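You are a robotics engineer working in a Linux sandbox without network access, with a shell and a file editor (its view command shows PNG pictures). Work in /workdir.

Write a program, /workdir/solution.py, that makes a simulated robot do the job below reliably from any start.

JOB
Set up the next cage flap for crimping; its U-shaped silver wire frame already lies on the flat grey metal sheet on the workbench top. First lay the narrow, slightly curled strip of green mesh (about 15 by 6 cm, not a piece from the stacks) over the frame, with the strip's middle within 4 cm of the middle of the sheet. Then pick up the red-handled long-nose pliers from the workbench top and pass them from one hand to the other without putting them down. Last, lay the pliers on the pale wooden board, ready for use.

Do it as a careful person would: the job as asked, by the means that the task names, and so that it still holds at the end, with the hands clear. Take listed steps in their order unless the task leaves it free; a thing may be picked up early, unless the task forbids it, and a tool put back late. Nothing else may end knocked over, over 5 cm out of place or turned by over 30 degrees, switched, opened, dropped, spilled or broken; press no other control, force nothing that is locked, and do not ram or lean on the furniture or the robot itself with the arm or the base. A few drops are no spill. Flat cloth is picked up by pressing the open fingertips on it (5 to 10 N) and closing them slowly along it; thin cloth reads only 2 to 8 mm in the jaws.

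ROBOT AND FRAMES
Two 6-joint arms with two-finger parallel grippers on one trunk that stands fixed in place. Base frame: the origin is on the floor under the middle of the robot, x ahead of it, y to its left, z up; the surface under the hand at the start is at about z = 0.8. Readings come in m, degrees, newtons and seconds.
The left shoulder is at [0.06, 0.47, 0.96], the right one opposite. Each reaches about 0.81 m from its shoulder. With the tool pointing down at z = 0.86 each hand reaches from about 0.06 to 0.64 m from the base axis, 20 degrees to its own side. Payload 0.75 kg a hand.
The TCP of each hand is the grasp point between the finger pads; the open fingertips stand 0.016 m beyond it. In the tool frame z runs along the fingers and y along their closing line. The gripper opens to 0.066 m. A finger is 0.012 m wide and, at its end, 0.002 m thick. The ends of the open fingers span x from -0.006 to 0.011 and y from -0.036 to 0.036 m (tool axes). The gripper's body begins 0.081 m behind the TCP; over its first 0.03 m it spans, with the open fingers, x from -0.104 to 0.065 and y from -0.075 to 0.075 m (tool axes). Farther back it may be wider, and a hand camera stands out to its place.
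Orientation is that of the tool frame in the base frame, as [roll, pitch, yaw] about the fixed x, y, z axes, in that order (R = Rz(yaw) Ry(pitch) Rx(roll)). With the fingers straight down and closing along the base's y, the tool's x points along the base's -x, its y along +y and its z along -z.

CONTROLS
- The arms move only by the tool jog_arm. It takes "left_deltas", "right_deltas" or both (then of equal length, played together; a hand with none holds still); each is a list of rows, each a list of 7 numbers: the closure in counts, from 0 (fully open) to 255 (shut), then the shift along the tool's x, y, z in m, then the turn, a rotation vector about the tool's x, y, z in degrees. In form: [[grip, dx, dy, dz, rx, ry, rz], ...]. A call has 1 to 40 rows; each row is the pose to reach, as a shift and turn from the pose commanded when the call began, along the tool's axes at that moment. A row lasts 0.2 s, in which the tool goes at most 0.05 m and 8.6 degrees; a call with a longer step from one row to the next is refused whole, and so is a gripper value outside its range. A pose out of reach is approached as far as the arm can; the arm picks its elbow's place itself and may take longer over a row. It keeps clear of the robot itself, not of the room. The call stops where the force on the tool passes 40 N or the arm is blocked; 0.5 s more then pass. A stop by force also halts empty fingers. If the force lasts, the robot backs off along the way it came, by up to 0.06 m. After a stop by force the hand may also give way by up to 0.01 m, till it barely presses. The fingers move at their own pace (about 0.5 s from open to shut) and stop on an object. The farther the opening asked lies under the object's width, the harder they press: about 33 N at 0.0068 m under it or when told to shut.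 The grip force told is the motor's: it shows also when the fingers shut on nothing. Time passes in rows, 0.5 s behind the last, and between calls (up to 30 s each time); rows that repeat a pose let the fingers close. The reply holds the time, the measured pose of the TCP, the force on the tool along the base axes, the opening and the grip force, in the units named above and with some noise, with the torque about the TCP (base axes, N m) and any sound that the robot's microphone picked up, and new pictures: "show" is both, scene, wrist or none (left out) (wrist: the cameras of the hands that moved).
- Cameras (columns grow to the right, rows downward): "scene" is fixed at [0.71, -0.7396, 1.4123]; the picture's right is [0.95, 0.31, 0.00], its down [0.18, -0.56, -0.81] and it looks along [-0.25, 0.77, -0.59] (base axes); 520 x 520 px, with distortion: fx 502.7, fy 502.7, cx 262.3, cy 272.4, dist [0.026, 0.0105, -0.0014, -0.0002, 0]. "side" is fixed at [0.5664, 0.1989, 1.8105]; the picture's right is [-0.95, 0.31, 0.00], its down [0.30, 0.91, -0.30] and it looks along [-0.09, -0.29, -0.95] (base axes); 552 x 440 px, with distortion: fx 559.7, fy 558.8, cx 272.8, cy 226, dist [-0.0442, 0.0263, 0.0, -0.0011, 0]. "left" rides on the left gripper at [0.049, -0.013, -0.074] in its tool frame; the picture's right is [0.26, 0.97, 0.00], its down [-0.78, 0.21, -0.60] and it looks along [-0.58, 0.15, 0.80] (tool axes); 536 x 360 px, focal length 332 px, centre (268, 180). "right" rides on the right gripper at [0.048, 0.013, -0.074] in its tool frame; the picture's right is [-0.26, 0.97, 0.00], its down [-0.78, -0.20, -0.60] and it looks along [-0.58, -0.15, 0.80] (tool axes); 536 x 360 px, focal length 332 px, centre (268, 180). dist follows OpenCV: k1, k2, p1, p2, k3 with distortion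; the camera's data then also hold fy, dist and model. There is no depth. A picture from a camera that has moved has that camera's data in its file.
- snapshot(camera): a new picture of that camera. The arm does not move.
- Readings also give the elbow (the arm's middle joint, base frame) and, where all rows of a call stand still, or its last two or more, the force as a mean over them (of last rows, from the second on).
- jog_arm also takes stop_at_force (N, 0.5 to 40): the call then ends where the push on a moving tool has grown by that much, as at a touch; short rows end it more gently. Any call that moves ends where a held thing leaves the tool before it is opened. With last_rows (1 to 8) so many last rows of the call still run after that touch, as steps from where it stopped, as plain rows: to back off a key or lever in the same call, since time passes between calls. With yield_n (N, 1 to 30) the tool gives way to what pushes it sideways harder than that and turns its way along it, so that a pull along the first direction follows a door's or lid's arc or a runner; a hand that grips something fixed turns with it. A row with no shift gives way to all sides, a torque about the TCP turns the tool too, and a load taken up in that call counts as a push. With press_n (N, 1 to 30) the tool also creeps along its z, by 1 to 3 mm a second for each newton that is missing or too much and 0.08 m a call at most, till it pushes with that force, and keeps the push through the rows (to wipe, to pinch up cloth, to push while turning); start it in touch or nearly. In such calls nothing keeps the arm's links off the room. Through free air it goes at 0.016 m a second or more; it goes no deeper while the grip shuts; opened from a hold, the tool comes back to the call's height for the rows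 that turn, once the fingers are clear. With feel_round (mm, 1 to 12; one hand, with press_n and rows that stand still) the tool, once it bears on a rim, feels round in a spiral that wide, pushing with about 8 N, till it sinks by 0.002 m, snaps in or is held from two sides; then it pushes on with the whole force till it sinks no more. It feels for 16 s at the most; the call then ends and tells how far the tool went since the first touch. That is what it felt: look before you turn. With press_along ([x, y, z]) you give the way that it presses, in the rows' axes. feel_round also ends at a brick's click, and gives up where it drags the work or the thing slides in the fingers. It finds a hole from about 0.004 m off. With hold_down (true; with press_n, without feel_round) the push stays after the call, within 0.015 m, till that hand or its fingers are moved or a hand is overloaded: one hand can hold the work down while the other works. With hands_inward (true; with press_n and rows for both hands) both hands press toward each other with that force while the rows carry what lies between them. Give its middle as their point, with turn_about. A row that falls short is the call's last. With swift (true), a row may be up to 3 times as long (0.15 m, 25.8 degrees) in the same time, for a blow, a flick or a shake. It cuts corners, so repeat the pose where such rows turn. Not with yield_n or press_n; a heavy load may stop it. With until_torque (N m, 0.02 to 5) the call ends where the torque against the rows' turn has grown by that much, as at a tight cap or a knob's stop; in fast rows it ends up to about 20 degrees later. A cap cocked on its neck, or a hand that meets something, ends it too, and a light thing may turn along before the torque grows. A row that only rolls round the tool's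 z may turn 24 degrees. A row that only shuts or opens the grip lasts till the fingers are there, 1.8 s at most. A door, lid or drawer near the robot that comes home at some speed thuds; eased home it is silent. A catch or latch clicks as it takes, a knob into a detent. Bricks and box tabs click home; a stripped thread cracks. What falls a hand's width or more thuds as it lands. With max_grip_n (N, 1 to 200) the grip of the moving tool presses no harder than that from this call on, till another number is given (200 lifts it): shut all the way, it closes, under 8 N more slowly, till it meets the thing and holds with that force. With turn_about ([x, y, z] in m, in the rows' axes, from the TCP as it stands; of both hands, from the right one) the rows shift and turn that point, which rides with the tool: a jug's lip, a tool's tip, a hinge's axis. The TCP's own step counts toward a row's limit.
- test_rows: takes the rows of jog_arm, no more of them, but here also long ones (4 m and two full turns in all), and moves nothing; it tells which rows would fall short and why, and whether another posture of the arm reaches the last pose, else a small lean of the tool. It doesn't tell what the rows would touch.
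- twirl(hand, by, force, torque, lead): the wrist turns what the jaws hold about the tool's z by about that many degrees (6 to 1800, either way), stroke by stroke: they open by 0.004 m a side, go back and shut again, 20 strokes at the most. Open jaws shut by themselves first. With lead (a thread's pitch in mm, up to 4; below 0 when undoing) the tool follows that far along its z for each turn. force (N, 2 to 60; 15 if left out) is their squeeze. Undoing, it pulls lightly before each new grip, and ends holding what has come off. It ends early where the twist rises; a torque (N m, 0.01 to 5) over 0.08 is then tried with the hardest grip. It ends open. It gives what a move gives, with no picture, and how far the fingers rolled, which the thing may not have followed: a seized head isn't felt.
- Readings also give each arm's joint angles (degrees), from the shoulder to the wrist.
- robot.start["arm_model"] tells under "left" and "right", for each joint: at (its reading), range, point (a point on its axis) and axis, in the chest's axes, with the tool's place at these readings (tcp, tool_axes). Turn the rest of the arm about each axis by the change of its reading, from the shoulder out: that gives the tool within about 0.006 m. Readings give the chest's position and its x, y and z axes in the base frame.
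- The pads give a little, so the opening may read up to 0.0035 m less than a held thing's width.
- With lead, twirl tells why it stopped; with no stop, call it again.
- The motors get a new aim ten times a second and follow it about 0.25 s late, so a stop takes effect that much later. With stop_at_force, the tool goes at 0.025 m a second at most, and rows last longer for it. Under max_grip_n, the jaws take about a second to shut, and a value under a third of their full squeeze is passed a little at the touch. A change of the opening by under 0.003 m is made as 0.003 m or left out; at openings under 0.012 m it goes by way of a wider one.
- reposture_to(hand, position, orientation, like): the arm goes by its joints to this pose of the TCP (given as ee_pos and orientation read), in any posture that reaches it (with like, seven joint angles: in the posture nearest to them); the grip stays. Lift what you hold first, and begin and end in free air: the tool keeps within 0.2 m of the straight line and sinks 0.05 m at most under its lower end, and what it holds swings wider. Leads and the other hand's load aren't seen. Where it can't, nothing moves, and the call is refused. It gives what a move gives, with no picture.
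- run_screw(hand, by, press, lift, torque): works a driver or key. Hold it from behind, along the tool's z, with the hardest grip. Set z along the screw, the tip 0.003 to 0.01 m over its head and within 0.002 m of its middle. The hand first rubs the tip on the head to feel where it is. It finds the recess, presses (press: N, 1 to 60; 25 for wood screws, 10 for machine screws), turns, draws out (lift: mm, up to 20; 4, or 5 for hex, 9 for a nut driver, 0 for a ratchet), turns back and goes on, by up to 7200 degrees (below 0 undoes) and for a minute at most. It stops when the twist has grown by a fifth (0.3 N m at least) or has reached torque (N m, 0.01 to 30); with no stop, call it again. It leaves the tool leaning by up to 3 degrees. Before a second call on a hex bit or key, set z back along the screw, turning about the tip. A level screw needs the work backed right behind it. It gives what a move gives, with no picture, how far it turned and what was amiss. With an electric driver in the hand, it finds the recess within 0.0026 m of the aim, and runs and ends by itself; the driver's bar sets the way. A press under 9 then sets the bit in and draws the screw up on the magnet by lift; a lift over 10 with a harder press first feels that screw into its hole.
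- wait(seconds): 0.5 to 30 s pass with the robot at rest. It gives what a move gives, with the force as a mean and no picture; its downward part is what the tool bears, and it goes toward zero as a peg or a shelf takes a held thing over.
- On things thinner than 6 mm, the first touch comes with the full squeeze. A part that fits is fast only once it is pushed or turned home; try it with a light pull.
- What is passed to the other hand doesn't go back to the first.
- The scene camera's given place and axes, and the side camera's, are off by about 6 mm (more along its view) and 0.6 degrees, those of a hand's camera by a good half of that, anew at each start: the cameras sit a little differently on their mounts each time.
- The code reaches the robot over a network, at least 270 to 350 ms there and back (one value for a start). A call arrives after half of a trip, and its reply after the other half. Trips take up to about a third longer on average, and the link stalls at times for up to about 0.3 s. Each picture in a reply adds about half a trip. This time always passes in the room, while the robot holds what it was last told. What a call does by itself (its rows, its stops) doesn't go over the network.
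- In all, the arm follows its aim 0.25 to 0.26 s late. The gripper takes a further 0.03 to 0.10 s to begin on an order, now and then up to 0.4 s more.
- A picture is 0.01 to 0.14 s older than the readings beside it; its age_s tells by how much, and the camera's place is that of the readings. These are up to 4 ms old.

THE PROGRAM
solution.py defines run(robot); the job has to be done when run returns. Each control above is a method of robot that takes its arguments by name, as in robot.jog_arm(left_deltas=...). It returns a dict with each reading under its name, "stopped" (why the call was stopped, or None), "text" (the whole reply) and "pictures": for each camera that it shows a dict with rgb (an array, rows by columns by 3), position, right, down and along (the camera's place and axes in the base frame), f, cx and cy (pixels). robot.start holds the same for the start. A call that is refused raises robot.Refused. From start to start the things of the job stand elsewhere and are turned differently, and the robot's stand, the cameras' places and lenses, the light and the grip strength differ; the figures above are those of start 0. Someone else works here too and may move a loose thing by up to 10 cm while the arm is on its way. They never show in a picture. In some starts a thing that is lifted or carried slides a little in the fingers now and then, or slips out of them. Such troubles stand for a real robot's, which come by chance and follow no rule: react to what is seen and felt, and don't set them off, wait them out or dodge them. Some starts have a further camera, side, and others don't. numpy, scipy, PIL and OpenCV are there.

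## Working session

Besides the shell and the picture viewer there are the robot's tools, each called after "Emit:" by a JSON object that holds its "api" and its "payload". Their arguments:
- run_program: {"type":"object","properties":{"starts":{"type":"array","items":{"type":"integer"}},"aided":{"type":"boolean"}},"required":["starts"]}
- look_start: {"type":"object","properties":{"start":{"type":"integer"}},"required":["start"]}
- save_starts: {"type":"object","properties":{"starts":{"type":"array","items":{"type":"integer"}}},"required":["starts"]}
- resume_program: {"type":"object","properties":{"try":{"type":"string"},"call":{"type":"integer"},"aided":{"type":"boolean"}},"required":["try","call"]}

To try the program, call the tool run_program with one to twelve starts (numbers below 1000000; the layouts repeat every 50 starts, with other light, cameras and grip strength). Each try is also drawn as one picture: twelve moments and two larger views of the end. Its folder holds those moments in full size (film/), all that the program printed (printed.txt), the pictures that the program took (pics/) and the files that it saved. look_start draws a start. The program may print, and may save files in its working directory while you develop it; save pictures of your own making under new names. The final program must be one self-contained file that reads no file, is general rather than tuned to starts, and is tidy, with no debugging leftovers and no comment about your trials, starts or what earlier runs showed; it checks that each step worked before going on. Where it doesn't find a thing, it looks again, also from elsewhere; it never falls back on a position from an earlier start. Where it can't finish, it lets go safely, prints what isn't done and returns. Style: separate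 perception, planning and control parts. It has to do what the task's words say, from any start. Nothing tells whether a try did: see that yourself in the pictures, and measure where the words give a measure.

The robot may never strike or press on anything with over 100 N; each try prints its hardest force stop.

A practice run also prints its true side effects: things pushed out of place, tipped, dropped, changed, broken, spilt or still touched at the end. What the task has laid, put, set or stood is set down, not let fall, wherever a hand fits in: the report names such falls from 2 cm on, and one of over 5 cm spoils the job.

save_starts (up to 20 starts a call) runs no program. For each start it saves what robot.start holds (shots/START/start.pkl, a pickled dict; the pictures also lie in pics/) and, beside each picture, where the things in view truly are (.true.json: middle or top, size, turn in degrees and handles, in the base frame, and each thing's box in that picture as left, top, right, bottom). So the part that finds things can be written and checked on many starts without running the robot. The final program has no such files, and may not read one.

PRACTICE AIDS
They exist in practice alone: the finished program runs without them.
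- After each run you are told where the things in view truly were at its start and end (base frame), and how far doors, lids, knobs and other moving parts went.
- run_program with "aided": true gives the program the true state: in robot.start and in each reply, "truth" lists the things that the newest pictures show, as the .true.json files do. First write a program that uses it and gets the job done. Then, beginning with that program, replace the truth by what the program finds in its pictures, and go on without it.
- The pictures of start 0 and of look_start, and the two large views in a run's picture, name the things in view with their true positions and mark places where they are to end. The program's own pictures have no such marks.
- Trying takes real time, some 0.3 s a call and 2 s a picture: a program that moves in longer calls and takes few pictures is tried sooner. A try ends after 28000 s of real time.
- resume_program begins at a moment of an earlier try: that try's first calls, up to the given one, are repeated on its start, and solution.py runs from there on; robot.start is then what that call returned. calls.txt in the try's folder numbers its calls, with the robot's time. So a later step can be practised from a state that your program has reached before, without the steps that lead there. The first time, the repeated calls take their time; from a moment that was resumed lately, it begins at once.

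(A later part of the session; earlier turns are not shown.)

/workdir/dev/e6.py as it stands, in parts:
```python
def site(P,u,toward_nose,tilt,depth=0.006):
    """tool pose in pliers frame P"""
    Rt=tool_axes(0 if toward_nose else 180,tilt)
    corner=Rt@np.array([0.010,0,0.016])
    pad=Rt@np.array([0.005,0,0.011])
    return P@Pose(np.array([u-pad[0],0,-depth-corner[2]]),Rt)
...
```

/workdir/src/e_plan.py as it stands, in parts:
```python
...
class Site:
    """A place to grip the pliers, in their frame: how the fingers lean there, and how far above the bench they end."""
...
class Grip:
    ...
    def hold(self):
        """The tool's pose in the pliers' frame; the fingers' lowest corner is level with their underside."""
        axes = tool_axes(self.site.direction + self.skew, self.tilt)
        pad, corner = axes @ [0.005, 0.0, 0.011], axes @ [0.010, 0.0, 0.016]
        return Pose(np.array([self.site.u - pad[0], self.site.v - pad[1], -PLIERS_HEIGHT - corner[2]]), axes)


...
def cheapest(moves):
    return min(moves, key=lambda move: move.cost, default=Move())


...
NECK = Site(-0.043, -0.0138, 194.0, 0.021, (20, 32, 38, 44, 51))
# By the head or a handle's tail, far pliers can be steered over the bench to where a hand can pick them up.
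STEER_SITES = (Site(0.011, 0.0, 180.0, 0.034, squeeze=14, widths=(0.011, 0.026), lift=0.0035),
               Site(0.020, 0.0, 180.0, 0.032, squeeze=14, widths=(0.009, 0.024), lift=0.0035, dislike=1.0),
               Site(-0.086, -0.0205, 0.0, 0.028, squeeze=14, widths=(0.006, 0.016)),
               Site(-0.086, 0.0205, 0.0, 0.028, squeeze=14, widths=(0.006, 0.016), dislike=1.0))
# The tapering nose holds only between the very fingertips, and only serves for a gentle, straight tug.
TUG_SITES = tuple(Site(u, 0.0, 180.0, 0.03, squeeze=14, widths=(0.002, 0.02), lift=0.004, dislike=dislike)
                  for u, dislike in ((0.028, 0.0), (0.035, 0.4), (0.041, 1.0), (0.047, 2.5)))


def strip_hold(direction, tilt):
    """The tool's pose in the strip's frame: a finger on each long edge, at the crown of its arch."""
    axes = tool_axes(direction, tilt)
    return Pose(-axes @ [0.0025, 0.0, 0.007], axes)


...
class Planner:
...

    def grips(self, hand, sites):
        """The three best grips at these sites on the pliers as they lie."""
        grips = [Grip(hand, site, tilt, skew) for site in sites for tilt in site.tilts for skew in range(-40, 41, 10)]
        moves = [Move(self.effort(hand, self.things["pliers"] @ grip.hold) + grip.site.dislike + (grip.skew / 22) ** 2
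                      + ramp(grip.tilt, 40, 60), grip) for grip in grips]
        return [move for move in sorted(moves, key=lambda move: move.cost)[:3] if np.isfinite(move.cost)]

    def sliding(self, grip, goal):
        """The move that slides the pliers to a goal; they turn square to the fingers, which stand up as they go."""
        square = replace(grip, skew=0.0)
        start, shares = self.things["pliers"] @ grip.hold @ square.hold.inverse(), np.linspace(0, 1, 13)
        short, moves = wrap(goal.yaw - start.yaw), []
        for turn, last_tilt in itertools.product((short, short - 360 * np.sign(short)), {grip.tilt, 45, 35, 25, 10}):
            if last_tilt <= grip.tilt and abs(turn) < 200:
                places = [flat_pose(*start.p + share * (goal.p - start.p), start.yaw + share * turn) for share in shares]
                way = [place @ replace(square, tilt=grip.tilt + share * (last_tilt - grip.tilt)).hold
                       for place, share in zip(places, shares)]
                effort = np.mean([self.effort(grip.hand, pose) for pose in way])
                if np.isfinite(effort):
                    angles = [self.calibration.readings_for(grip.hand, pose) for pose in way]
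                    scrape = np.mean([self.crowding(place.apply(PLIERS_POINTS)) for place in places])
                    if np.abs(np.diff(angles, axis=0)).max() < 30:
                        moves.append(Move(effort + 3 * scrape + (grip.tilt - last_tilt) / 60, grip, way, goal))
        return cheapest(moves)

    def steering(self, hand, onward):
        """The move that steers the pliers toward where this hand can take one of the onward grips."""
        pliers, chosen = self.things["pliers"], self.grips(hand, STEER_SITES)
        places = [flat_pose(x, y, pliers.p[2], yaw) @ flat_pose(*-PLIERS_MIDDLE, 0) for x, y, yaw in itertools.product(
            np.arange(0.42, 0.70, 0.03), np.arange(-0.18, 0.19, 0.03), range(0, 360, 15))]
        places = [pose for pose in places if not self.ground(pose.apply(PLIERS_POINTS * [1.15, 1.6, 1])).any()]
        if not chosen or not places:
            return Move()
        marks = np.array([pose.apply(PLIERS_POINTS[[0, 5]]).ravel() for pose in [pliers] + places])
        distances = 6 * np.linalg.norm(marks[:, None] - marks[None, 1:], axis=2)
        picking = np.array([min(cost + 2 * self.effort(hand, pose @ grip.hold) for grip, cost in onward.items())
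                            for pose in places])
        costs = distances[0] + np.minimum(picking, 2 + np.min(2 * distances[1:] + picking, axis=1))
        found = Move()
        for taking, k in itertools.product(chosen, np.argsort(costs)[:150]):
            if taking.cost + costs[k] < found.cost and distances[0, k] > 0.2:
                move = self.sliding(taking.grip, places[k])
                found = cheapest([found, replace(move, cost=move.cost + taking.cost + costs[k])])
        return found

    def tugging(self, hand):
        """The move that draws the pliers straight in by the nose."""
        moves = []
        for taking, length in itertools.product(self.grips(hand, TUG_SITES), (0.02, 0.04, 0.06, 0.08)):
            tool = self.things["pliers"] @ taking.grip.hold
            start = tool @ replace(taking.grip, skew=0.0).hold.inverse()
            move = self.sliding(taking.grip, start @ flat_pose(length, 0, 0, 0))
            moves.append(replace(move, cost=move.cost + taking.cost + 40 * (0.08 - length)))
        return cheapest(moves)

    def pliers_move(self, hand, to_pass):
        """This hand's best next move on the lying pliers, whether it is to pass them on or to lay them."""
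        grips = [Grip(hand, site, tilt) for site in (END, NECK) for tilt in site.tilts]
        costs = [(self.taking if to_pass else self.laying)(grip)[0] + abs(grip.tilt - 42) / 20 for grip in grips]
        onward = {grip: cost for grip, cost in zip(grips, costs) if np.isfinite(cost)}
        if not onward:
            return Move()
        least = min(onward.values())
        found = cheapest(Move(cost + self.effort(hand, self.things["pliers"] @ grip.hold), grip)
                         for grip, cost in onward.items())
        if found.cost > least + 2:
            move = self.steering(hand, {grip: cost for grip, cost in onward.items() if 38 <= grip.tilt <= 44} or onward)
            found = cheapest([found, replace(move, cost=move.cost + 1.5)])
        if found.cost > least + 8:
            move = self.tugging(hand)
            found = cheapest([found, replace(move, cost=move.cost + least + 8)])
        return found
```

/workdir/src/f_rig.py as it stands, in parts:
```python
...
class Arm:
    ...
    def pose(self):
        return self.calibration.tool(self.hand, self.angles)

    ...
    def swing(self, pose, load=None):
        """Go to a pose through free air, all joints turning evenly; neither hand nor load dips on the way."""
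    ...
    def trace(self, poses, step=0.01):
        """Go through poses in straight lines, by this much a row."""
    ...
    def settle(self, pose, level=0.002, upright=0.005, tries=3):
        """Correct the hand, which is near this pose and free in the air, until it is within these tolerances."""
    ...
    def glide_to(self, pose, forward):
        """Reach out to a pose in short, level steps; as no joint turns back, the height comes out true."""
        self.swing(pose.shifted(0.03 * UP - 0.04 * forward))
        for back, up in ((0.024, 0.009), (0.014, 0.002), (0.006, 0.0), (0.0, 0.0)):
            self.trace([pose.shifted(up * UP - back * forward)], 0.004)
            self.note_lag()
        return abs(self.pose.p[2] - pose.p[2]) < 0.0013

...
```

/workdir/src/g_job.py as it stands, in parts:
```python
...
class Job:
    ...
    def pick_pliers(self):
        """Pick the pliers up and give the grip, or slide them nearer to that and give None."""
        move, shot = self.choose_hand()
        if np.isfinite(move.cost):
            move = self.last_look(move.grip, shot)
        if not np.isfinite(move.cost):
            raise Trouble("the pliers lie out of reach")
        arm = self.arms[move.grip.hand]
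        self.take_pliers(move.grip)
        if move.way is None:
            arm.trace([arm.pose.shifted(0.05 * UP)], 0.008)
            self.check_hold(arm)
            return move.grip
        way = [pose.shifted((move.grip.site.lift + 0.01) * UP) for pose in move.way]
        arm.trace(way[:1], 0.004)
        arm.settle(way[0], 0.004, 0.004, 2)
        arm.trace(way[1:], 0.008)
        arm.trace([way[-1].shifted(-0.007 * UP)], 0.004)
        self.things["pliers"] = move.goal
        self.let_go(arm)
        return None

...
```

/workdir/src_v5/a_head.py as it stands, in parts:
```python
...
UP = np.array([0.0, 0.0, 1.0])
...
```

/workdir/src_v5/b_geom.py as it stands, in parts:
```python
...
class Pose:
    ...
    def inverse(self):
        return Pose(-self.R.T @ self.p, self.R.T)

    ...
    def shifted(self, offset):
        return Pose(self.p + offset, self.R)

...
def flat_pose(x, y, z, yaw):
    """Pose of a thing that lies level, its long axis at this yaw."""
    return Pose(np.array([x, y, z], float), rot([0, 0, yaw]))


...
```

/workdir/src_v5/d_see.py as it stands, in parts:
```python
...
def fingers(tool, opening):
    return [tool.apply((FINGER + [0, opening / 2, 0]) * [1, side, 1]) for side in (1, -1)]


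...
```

```bash
cd /workdir; python3 - <<'EOF'
def sub(f,a,b):
    s=open(f).read(); assert s.count(a)==1,(f,a,s.count(a)); open(f,'w').write(s.replace(a,b))
P,J,R='src/e_plan.py','src/g_job.py','src/f_rig.py'
s=open(P).read()
a=s.index('# By the head or'); b=s.index('def strip_hold')
s=s[:a]+'''# By the head or a handle's tail, far pliers can be steered over the bench to where a hand can pick them up.
STEER_SITES = (Site(0.011, 0.0, 180.0, 0.034, squeeze=14, widths=(0.011, 0.026), lift=0.0015),
               Site(0.019, 0.0, 180.0, 0.034, squeeze=10, widths=(0.009, 0.024), lift=0.0015, dislike=1.5),
               Site(-0.086, -0.0205, 0.0, 0.028, squeeze=14, widths=(0.006, 0.016)),
               Site(-0.086, 0.0205, 0.0, 0.028, squeeze=14, widths=(0.006, 0.016), dislike=1.0))
# The thin, tapering nose holds only square between the very fingertips, for a straight tug. Fingers that
# come askew must skim the bench, or it ducks under them; their pinch then turns the pliers square.
TUG_SITES = tuple(Site(u, 0.0, 180.0, 0.03, squeeze=7, widths=(0.002, 0.02), lift=0.003, dislike=dislike)
                  for u, dislike in ((0.028, 0.0), (0.033, 0.3), (0.038, 0.8), (0.043, 1.8), (0.047, 3.0)))
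TURN_SITES = tuple(replace(site, squeeze=5, lift=0.0005, dislike=site.dislike + 1.0) for site in TUG_SITES)
SKEWS = (0, -10, 10, -20, 20, -30, 30, -40, 40)


'''+s[b:]
a=s.index('    def tugging'); b=s.index('    def pliers_move')
s=s[:a]+'''    def tugging(self, hand):
        """The move that draws the pliers straight in by the nose, or that first turns them square for it."""
        chosen, moves = self.grips(hand, TUG_SITES, SKEWS[:1]) + self.grips(hand, TURN_SITES, SKEWS[1:]), []
        for taking, length in itertools.product(chosen, (0.02, 0.04, 0.06)):
            square = self.squared(taking.grip)
            move = self.sliding(taking.grip, square @ flat_pose(length, 0, 0, 0))
            move = replace(move, cost=move.cost + taking.cost + 40 * (0.06 - length))
            moves.append(replace(move, way=[], goal=square) if taking.grip.skew else move)
        return cheapest(moves)

'''+s[b:]
open(P,'w').write(s)
sub(P,'''    def grips(self, hand, sites):
        """The three best grips at these sites on the pliers as they lie."""
        grips = [Grip(hand, site, tilt, skew) for site in sites for tilt in site.tilts for skew in range(-40, 41, 10)]
''','''    def grips(self, hand, sites, skews):
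        """The three best grips at these sites on the pliers as they lie."""
        grips = [Grip(hand, site, tilt, skew) for site in sites for tilt in site.tilts for skew in skews]
''')
sub(P,'''    def sliding(self, grip, goal):
        """The move that slides the pliers to a goal; they turn square to the fingers, which stand up as they go."""
        square = replace(grip, skew=0.0)
        start, shares = self.things["pliers"] @ grip.hold @ square.hold.inverse(), np.linspace(0, 1, 13)
''','''    def squared(self, grip):
        """The pliers' pose once this grip has turned them square to the fingers."""
        return self.things["pliers"] @ grip.hold @ replace(grip, skew=0.0).hold.inverse()

    def sliding(self, grip, goal):
        """The move that slides the pliers to a goal; the fingers may stand up as they go."""
        square, start, shares = replace(grip, skew=0.0), self.squared(grip), np.linspace(0, 1, 13)
''')
sub(P,"self.grips(hand, STEER_SITES)","self.grips(hand, STEER_SITES, SKEWS)")
sub(R,'''        """Reach out to a pose in short, level steps; as no joint turns back, the height comes out true."""
        self.swing(pose.shifted(0.03 * UP - 0.04 * forward))
        for back, up in ((0.024, 0.009), (0.014, 0.002), (0.006, 0.0), (0.0, 0.0)):
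''','''        """Reach out to a pose in short, level steps, so that no joint turns back; tells whether its height is true.

        A step back comes first, to measure the lags for the way home.
        """
        self.swing(pose.shifted(0.024 * UP - 0.022 * forward))
        for back, up in ((0.037, 0.027), (0.025, 0.012), (0.015, 0.004), (0.007, 0.0005), (0.0, 0.0)):
''')
sub(J,'''        way = [pose.shifted((move.grip.site.lift + 0.01) * UP) for pose in move.way]
        arm.trace(way[:1], 0.004)
        arm.settle(way[0], 0.004, 0.004, 2)
        arm.trace(way[1:], 0.008)
        arm.trace([way[-1].shifted(-0.007 * UP)], 0.004)
''','''        if move.way:
            arm.trace([pose.shifted(0.006 * UP) for pose in move.way[1:]], 0.008)
''')
EOF
dev/mk.sh; cat dev/plan.py | head -20
```

```text
exec(open('dev/off.py').read())
def things_of(th):
    f=lambda n,z,d=0: flat_pose(*th[n]['centre'][:2],z,th[n]['yaw']+d)
    return dict(sheet=f('zinc sheet',0.802,90),board=f('cage base board',0.815),strip=f(STRIP_NAME,0.8133),pliers=true_pliers(th))
G=bench_grid(*BENCH_AREA,MAP_STEP/3)[::3,::3]
def fake_clutter(sh):
    h=np.zeros(G.shape[:2]); X=G[...,:2]-sh.p[:2]
    def seg(a,b,r,z):
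        a,b=np.array(a),np.array(b);t=np.clip((X-a)@(b-a)/((b-a)@(b-a)+1e-12),0,1); m=np.linalg.norm(X-a-t[...,None]*(b-a),axis=-1)<r; h[m]=np.maximum(h[m],z)
    seg((0.02,0.06),(0.17,0.085),0.003,0.004); seg((0.179,-0.2),(0.3,-0.28),0.035,.25); seg((0.447,-0.017),(0.6,-0.05),0.08,.25); seg((0.36,0.363),(0.42,0.37),0.05,.25); seg((0.17,0.40),(0.27,0.54),0.025,.25);seg((0.24,0.58),(0.33,0.66),0.05,.25)
    return h
def nm(g): return f"{g.hand[0]} {'END' if g.site==END else 'NECK' if g.site==NECK else str(round(g.site.u*1e3))+'+'*(g.site.v>0)} t{g.tilt} k{g.skew}"
if __name__=='__main__':
  for s in eval(sys.argv[1]):
    d,th=lib.load(s); C=Calibration(d,{h:ArmModel(d,h) for h in HANDS}); T=things_of(th); cl=fake_clutter(T['sheet']); o=f'{s:2d}'; t0=time.time()
    try:
        for k in range(3):
            goal=T['sheet']@flat_pose(-0.01,0.01,0.015,5); h,hold,P=Planner(C,T,cl).strip_move(goal)
            o+=f" s{h[0]}"; T['strip']=P
            if np.linalg.norm(P.p-goal.p)<0.001: break
```

Emit:
{"api": "run_program", "payload": {"starts": [61,86,67,72]}}

```text
start 61: the program ran to its end; ended at 325 s after 147 calls; force stops 1, the hardest at 40 N; side effects: none; picture: runs/047_start61/film.png
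truly, at the start (base frame, m): curled fifteen by six centimetre mesh panel middle [0.392, 0.009, 0.807], turned 122.0 degrees; zinc sheet middle [0.41, -0.18, 0.801], turned -90.0 degrees; long-nose pliers middle [0.721, 0.0, 0.807], turned 129.0 degrees; cage base board middle [0.352, 0.238, 0.807], turned 82.0 degrees; wire frame middle [0.451, -0.159, 0.803], turned -90.0 degrees; bottle cap middle [0.589, -0.381, 0.995], turned -70.0 degrees; water bottle middle [0.589, -0.381, 0.899], turned -70.0 degrees
truly, at the end (base frame, m): curled fifteen by six centimetre mesh panel middle [0.394, -0.171, 0.81], turned -179.0 degrees; zinc sheet middle [0.41, -0.18, 0.801], turned -90.0 degrees; long-nose pliers middle [0.356, 0.238, 0.822], turned 72.0 degrees; cage base board middle [0.352, 0.238, 0.807], turned 82.0 degrees; long-nose pliers handle middle [0.327, 0.225, 0.822], turned to 0.6 degrees (shut 0.0, open 30.0); bottle cap middle [0.589, -0.381, 0.995], turned -70.0 degrees; wire frame middle [0.451, -0.159, 0.803], turned -90.0 degrees; water bottle middle [0.589, -0.381, 0.899], turned -70.0 degrees
truly, parts that move: long-nose pliers handle turns from 0 (shut) to 30 (open) degrees: 0 at the start, 0 to 0.8 on the way, 0.6 at the end; row of wire ends turns from 0 (shut) to 100 (open) degrees: -0 at the start, -0 to -0 on the way, -0 at the end; row of wire tips turns from 0 (shut) to 120 (open) degrees: -0 at the start, -0 to -0 on the way, -0 at the end; row of wire tips turns from 0 (shut) to 120 (open) degrees: -0 at the start, -0 to -0 on the way, -0 at the end; row of wire tips turns from 0 (shut) to 120 (open) degrees: -0 at the start, -0 to -0 on the way, -0 at the end; row of wire tips turns from 0 (shut) to 120 (open) degrees: -0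 at the start, -0 to -0 on the way, -0 at the end; row of wire tips turns from 0 (shut) to 120 (open) degrees: -0 at the start, -0 to -0 on the way, -0 at the end; row of wire ends turns from 0 (shut) to 100 (open) degrees: -0 at the start, -0 to -0 on the way, -0 at the end
Trying again: the left hand was stopped: stopped in row 4 (left hand): the force on the tool passed its limit at 40 N (the readings are from after the stop); the commanded pose is now the measured one.
Trying again: the left hand was stopped: stopped in row 11 (left hand): the held thing left the tool; the commanded pose is now the measured one.
Done: the strip lies over the frame, and the pliers changed hands and lie on the board.

start 86: the program ran to its end; ended at 334 s after 159 calls; force stops 0; side effects: none; picture: runs/047_start86/film.png
truly, at the start (base frame, m): curled fifteen by six centimetre mesh panel middle [0.418, -0.058, 0.807], turned -94.0 degrees; zinc sheet middle [0.46, -0.23, 0.801], turned -90.0 degrees; long-nose pliers middle [0.716, -0.015, 0.807], turned -111.0 degrees; cage base board middle [0.43, 0.15, 0.807], turned 0.0 degrees; wire frame middle [0.501, -0.209, 0.803], turned -90.0 degrees; bottle cap middle [0.639, -0.431, 0.995], turned -70.0 degrees; water bottle middle [0.639, -0.431, 0.899], turned -70.0 degrees
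truly, at the end (base frame, m): curled fifteen by six centimetre mesh panel middle [0.457, -0.219, 0.81], turned -180.0 degrees; zinc sheet middle [0.46, -0.23, 0.801], turned -90.0 degrees; long-nose pliers middle [0.43, 0.144, 0.822], turned 4.0 degrees; cage base board middle [0.43, 0.151, 0.807], turned 0.0 degrees; wire frame middle [0.501, -0.209, 0.803], turned -90.0 degrees; long-nose pliers handle middle [0.407, 0.167, 0.822], turned to 0.8 degrees (shut 0.0, open 30.0); bottle cap middle [0.639, -0.431, 0.995], turned -70.0 degrees
truly, parts that move: long-nose pliers handle turns from 0 (shut) to 30 (open) degrees: 0 at the start, 0 to 0.8 on the way, 0.8 at the end; row of wire tips turns from 0 (shut) to 120 (open) degrees: -0 at the start, -0 to -0 on the way, -0 at the end; row of wire tips turns from 0 (shut) to 120 (open) degrees: -0 at the start, -0 to -0 on the way, -0 at the end; row of wire tips turns from 0 (shut) to 120 (open) degrees: -0 at the start, -0 to -0 on the way, -0 at the end; row of wire tips turns from 0 (shut) to 120 (open) degrees: -0 at the start, -0 to -0 on the way, -0 at the end
Done: the strip lies over the frame, and the pliers changed hands and lie on the board.

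start 67: the program ran to its end; ended at 299 s after 132 calls; force stops 0; side effects: none; picture: runs/047_start67/film.png
truly, at the start (base frame, m): curled fifteen by six centimetre mesh panel middle [0.356, -0.019, 0.807], turned 34.0 degrees; zinc sheet middle [0.46, -0.23, 0.801], turned -90.0 degrees; long-nose pliers middle [0.738, 0.008, 0.807], turned -153.0 degrees; cage base board middle [0.43, 0.15, 0.807], turned 0.0 degrees; wire frame middle [0.501, -0.209, 0.803], turned -90.0 degrees; bottle cap middle [0.639, -0.431, 0.995], turned -70.0 degrees; water bottle middle [0.639, -0.431, 0.899], turned -70.0 degrees
truly, at the end (base frame, m): curled fifteen by six centimetre mesh panel middle [0.453, -0.218, 0.81], turned 0.0 degrees; zinc sheet middle [0.46, -0.23, 0.801], turned -90.0 degrees; long-nose pliers middle [0.43, 0.144, 0.822], turned 3.0 degrees; cage base board middle [0.43, 0.149, 0.807], turned 0.0 degrees; wire frame middle [0.501, -0.209, 0.803], turned -90.0 degrees; long-nose pliers handle middle [0.409, 0.167, 0.822], turned to 0.1 degrees (shut 0.0, open 30.0); bottle cap middle [0.639, -0.431, 0.995], turned -70.0 degrees
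truly, parts that move: long-nose pliers handle turns from 0 (shut) to 30 (open) degrees: 0 at the start, 0 to 0.4 on the way, 0.1 at the end; row of wire tips turns from 0 (shut) to 120 (open) degrees: -0 at the start, -0 to -0 on the way, -0 at the end; row of wire tips turns from 0 (shut) to 120 (open) degrees: -0 at the start, -0 to -0 on the way, -0 at the end; row of wire tips turns from 0 (shut) to 120 (open) degrees: -0 at the start, -0 to -0 on the way, -0 at the end; row of wire tips turns from 0 (shut) to 120 (open) degrees: -0 at the start, -0 to -0 on the way, -0 at the end; row of wire tips turns from 0 (shut) to 120 (open) degrees: 0 at the start, 0 to 0 on the way, 0 at the end
Done: the strip lies over the frame, and the pliers changed hands and lie on the board.

start 72: the program ran to its end; ended at 286 s after 132 calls; force stops 0; side effects: none; picture: runs/047_start72/film.png
truly, at the start (base frame, m): curled fifteen by six centimetre mesh panel middle [0.427, -0.029, 0.807], turned 106.0 degrees; zinc sheet middle [0.46, -0.23, 0.801], turned -90.0 degrees; long-nose pliers middle [0.729, -0.002, 0.807], turned -139.0 degrees; cage base board middle [0.353, 0.202, 0.807], turned -68.0 degrees; wire frame middle [0.501, -0.209, 0.803], turned -90.0 degrees; bottle cap middle [0.639, -0.431, 0.995], turned -70.0 degrees; water bottle middle [0.639, -0.431, 0.899], turned -70.0 degrees; finished mesh flap middle [0.648, 0.294, 0.822], turned 138.0 degrees; finished mesh flap middle [0.647, 0.302, 0.829], turned 138.0 degrees; finished mesh flap middle [0.651, 0.296, 0.825], turned 137.0 degrees; finished mesh flap middle [0.652, 0.304, 0.836], turned 139.0 degrees; finished mesh flap middle [0.647, 0.306, 0.832], turned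 134.0 degrees; finished mesh flap middle [0.644, 0.293, 0.812], turned 136.0 degrees; finished mesh flap middle [0.64, 0.299, 0.815], turned 135.0 degrees; finished mesh flap middle [0.642, 0.295, 0.808], turned 137.0 degrees; finished mesh flap middle [0.641, 0.311, 0.819], turned 131.0 degrees
truly, at the end (base frame, m): curled fifteen by six centimetre mesh panel middle [0.452, -0.219, 0.81], turned -180.0 degrees; zinc sheet middle [0.46, -0.23, 0.801], turned -90.0 degrees; long-nose pliers middle [0.35, 0.199, 0.822], turned -78.0 degrees; cage base board middle [0.352, 0.202, 0.807], turned -67.0 degrees; long-nose pliers handle middle [0.368, 0.224, 0.822], turned to 0.1 degrees (shut 0.0, open 30.0); wire frame middle [0.501, -0.209, 0.803], turned -90.0 degrees; bottle cap middle [0.639, -0.431, 0.995], turned -70.0 degrees
truly, parts that move: long-nose pliers handle turns from 0 (shut) to 30 (open) degrees: 0 at the start, 0 to 0.3 on the way, 0.1 at the end; row of wire tips turns from 0 (shut) to 120 (open) degrees: -0 at the start, -0 to -0 on the way, -0 at the end
Done: the strip lies over the frame, and the pliers changed hands and lie on the board.
```

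```bash
cd /workdir; cat > dev/tug.sh <<'EOF'
for r in runs/$1*; do echo == $r; awk '/last_look/{f=1} f' $r/notes.txt | grep -v 'stops so far: [0-9], the hardest at 40 N..$' | grep -B1 -A1 -E 'squeeze (5|7|10|14) |last_look' | grep -v -E '^--|swing|measure|trace .2. 0.008' | head -${2:-19} | cut -c1-125; done
EOF
bash dev/tug.sh 047
```

```text
== runs/047_start61
57 last_look [l (0.028, 0.0) t54 k10] . -> Move 14.4 [l (0.038, 0.0) t50 k10] (0.704,0.019,0.807 y140 t0) 
64 trace [1] 0.004 -> None err [-0.6  0.2 -0.7] dz 0.9 0.4 F [-29.4, 17.2, 5.5] e25 p27
65 squeeze 5 -> None w9.6 z819.0
75 last_look [l (0.033, 0.0) t54 k0] . -> Move 12.7 [l (0.033, 0.0) t54 k0] (0.658,0.055,0.807 y140 t0) 
82 trace [1] 0.004 -> None err [ 0.1 -0.2 -0.5] dz 0.2 0.3 F [-27.9, 16.0, 5.4] e28 p21
83 squeeze 7 -> None w10.3 z821.5
93 last_look [l (0.011, 0.0) t50 k0] . -> Move 5.4 [l (0.011, 0.0) t50 k0] (0.579,0.072,0.807 y150 t0) 
100 trace [1] 0.004 -> None err [ 0.5 -0.4  0.6] dz -0.8 0.3 F [-26.8, 16.2, 5.3] e31 p24
101 squeeze 14 -> None w14.9 z818.4
102 trace [12] 0.008 -> None err [-4.5  0.9 -3.4] dz 5.4 0.5 F [18.0, -12.4, -7.5] e57 p31
109 last_look [l NECK t44 k0.0] . -> Move 1.4 [l NECK t44 k0.0] None 
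== runs/047_start67
60 last_look [r (0.043, 0.0) t57 k0] . -> Move 13.8 [r (0.043, 0.0) t57 k0] (0.662,-0.036,0.807 y-152 t0) 
67 trace [1] 0.004 -> None err [-0.1 -0.5  0.1] dz 0.0 0.3 F [-18.9, -19.5, 8.4] e29 p16
68 squeeze 7 -> None w8.5 z820.0
69 trace [12] 0.008 -> None err [-4.2  0.1 -0.7] dz 3.5 0.7 F [20.1, 16.9, -9.0] e47 p22
76 last_look [r (0.011, 0.0) t50 k0] . -> Move 5.3 [r (0.011, 0.0) t50 k0] (0.576,-0.090,0.807 y180 t0) 
83 trace [1] 0.004 -> None err [ 0.4 -0.   0.1] dz -0.3 0.2 F [-26.0, -20.7, 4.7] e28 p24
84 squeeze 14 -> None w14.8 z819.8
85 trace [12] 0.008 -> None err [-1.6  0.8 -0.5] dz 1.6 0.6 F [15.3, 15.2, -10.3] e64 p36
92 last_look [r NECK t44 k0.0] . -> Move 1.0 [r NECK t44 k0.0] None 
== runs/047_start72
60 last_look [r (0.038, 0.0) t57 k0] . -> Move 12.8 [r (0.038, 0.0) t57 k0] (0.672,-0.064,0.807 y-139 t0) 
67 trace [1] 0.004 -> None err [-0.6 -0.5 -0.4] dz 0.7 0.1 F [-26.4, -12.8, 7.4] e29 p18
68 squeeze 7 -> None w9.4 z821.5
69 trace [12] 0.008 -> None err [-2.4  0.6 -0.5] dz 2.1 0.6 F [24.7, 14.8, -10.3] e47 p23
76 last_look [r (0.011, 0.0) t44 k0] . -> Move 4.8 [r (0.011, 0.0) t50 k0] (0.583,-0.077,0.807 y-135 t0) 
83 trace [1] 0.004 -> None err [-1.   0.1  0.8] dz 0.2 0.6 F [-25.9, -15.0, 5.4] e38 p22
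84 squeeze 14 -> None w15.2 z819.9
85 trace [12] 0.008 -> None err [-1.2  0.3 -0.1] dz 0.8 0.6 F [15.7, 10.6, -8.7] e58 p29
92 last_look [r NECK t44 k0.0] . -> Move 1.4 [r NECK t44 k0.0] None 
== runs/047_start86
61 last_look [r (0.038, 0.0) t57 k-20] . -> Move 15.2 [r (0.033, 0.0) t57 k-30] (0.734,-0.050,0.807 y-141 t0) 
74 trace [1] 0.004 -> None err [-0.5  0.  -0.3] dz 0.6 0.2 F [-23.7, -9.1, 7.8] e26 p20
75 squeeze 5 -> None w8.7 z820.0
82 last_look [r (0.047, 0.0) t57 k0] . -> Move 13.7 [r (0.043, 0.0) t57 k0] (0.694,-0.084,0.807 y-138 t0) 
89 trace [1] 0.004 -> None err [ 0.5  1.3 -0.1] dz -0.4 0.3 F [-26.3, -9.4, 8.6] e27 p21
90 squeeze 7 -> None w8.4 z821.0
91 trace [12] 0.008 -> None err [-0.9 -1.   1. ] dz -0.0 0.2 F [25.1, 11.9, -8.8] e45 p27
98 last_look [r (0.011, 0.0) t50 k0] . -> Move 4.6 [r (0.011, 0.0) t50 k0] (0.607,-0.096,0.807 y-165 t0) 
105 trace [1] 0.004 -> None err [-0.  -0.6 -0.8] dz 0.5 0.1 F [-26.4, -11.3, 5.3] e35 p25
106 squeeze 14 -> None w14.8 z820.7
107 trace [12] 0.008 -> None err [-0.6  1.3 -0.8] dz 1.0 0.6 F [21.8, 15.8, -6.9] e52 p37
114 last_look [r NECK t44 k0.0] . -> Move 1.1 [r NECK t44 k0.0] None 
```

```bash
cd /workdir && ls src dev && wc -l src/*.py && cat dev/mk.sh
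```

```text
dev:
an10.py
an11.py
an12.py
an13.py
an14.py
an15.py
an16.py
an17.py
an18.py
an19.py
an20.py
an21.py
an3.py
an30.py
an31.py
an32.py
an33.py
an4.py
an5.py
an6.py
an7.py
an8.py
an9.py
base.py
brief.py
e1.py
e10.py
e11.py
e12.py
e13.py
e14.py
e15.py
e16.py
e2.py
e20.py
e21.py
e22.py
e23.py
e24.py
e3.py
e4.py
e5.py
e6.py
e7.py
e8.py
e9.py
ids.txt
lib.py
log.py
mk.sh
off.py
pics.py
plan.py
reach.py
res.py
seam.py
seams.py
sheet.py
table.py
tips.pkl
tug.sh
zoom.py

src:
a_head.py
b_geom.py
c_calib.py
d_see.py
e_plan.py
f_rig.py
g_job.py
   21 src/a_head.py
  173 src/b_geom.py
  247 src/c_calib.py
  300 src/d_see.py
  276 src/e_plan.py
  213 src/f_rig.py
  444 src/g_job.py
 1674 total
#!/bin/bash
# usage: mk.sh [extra.py]  (all parts + logging + optional experiment); mk.sh final
cd /workdir
if [ "$1" = final ]; then cat src/[a-g]_*.py > solution.py; else cat src/[a-g]_*.py dev/log.py $1 > solution.py; fi
python3 -m py_compile solution.py
```

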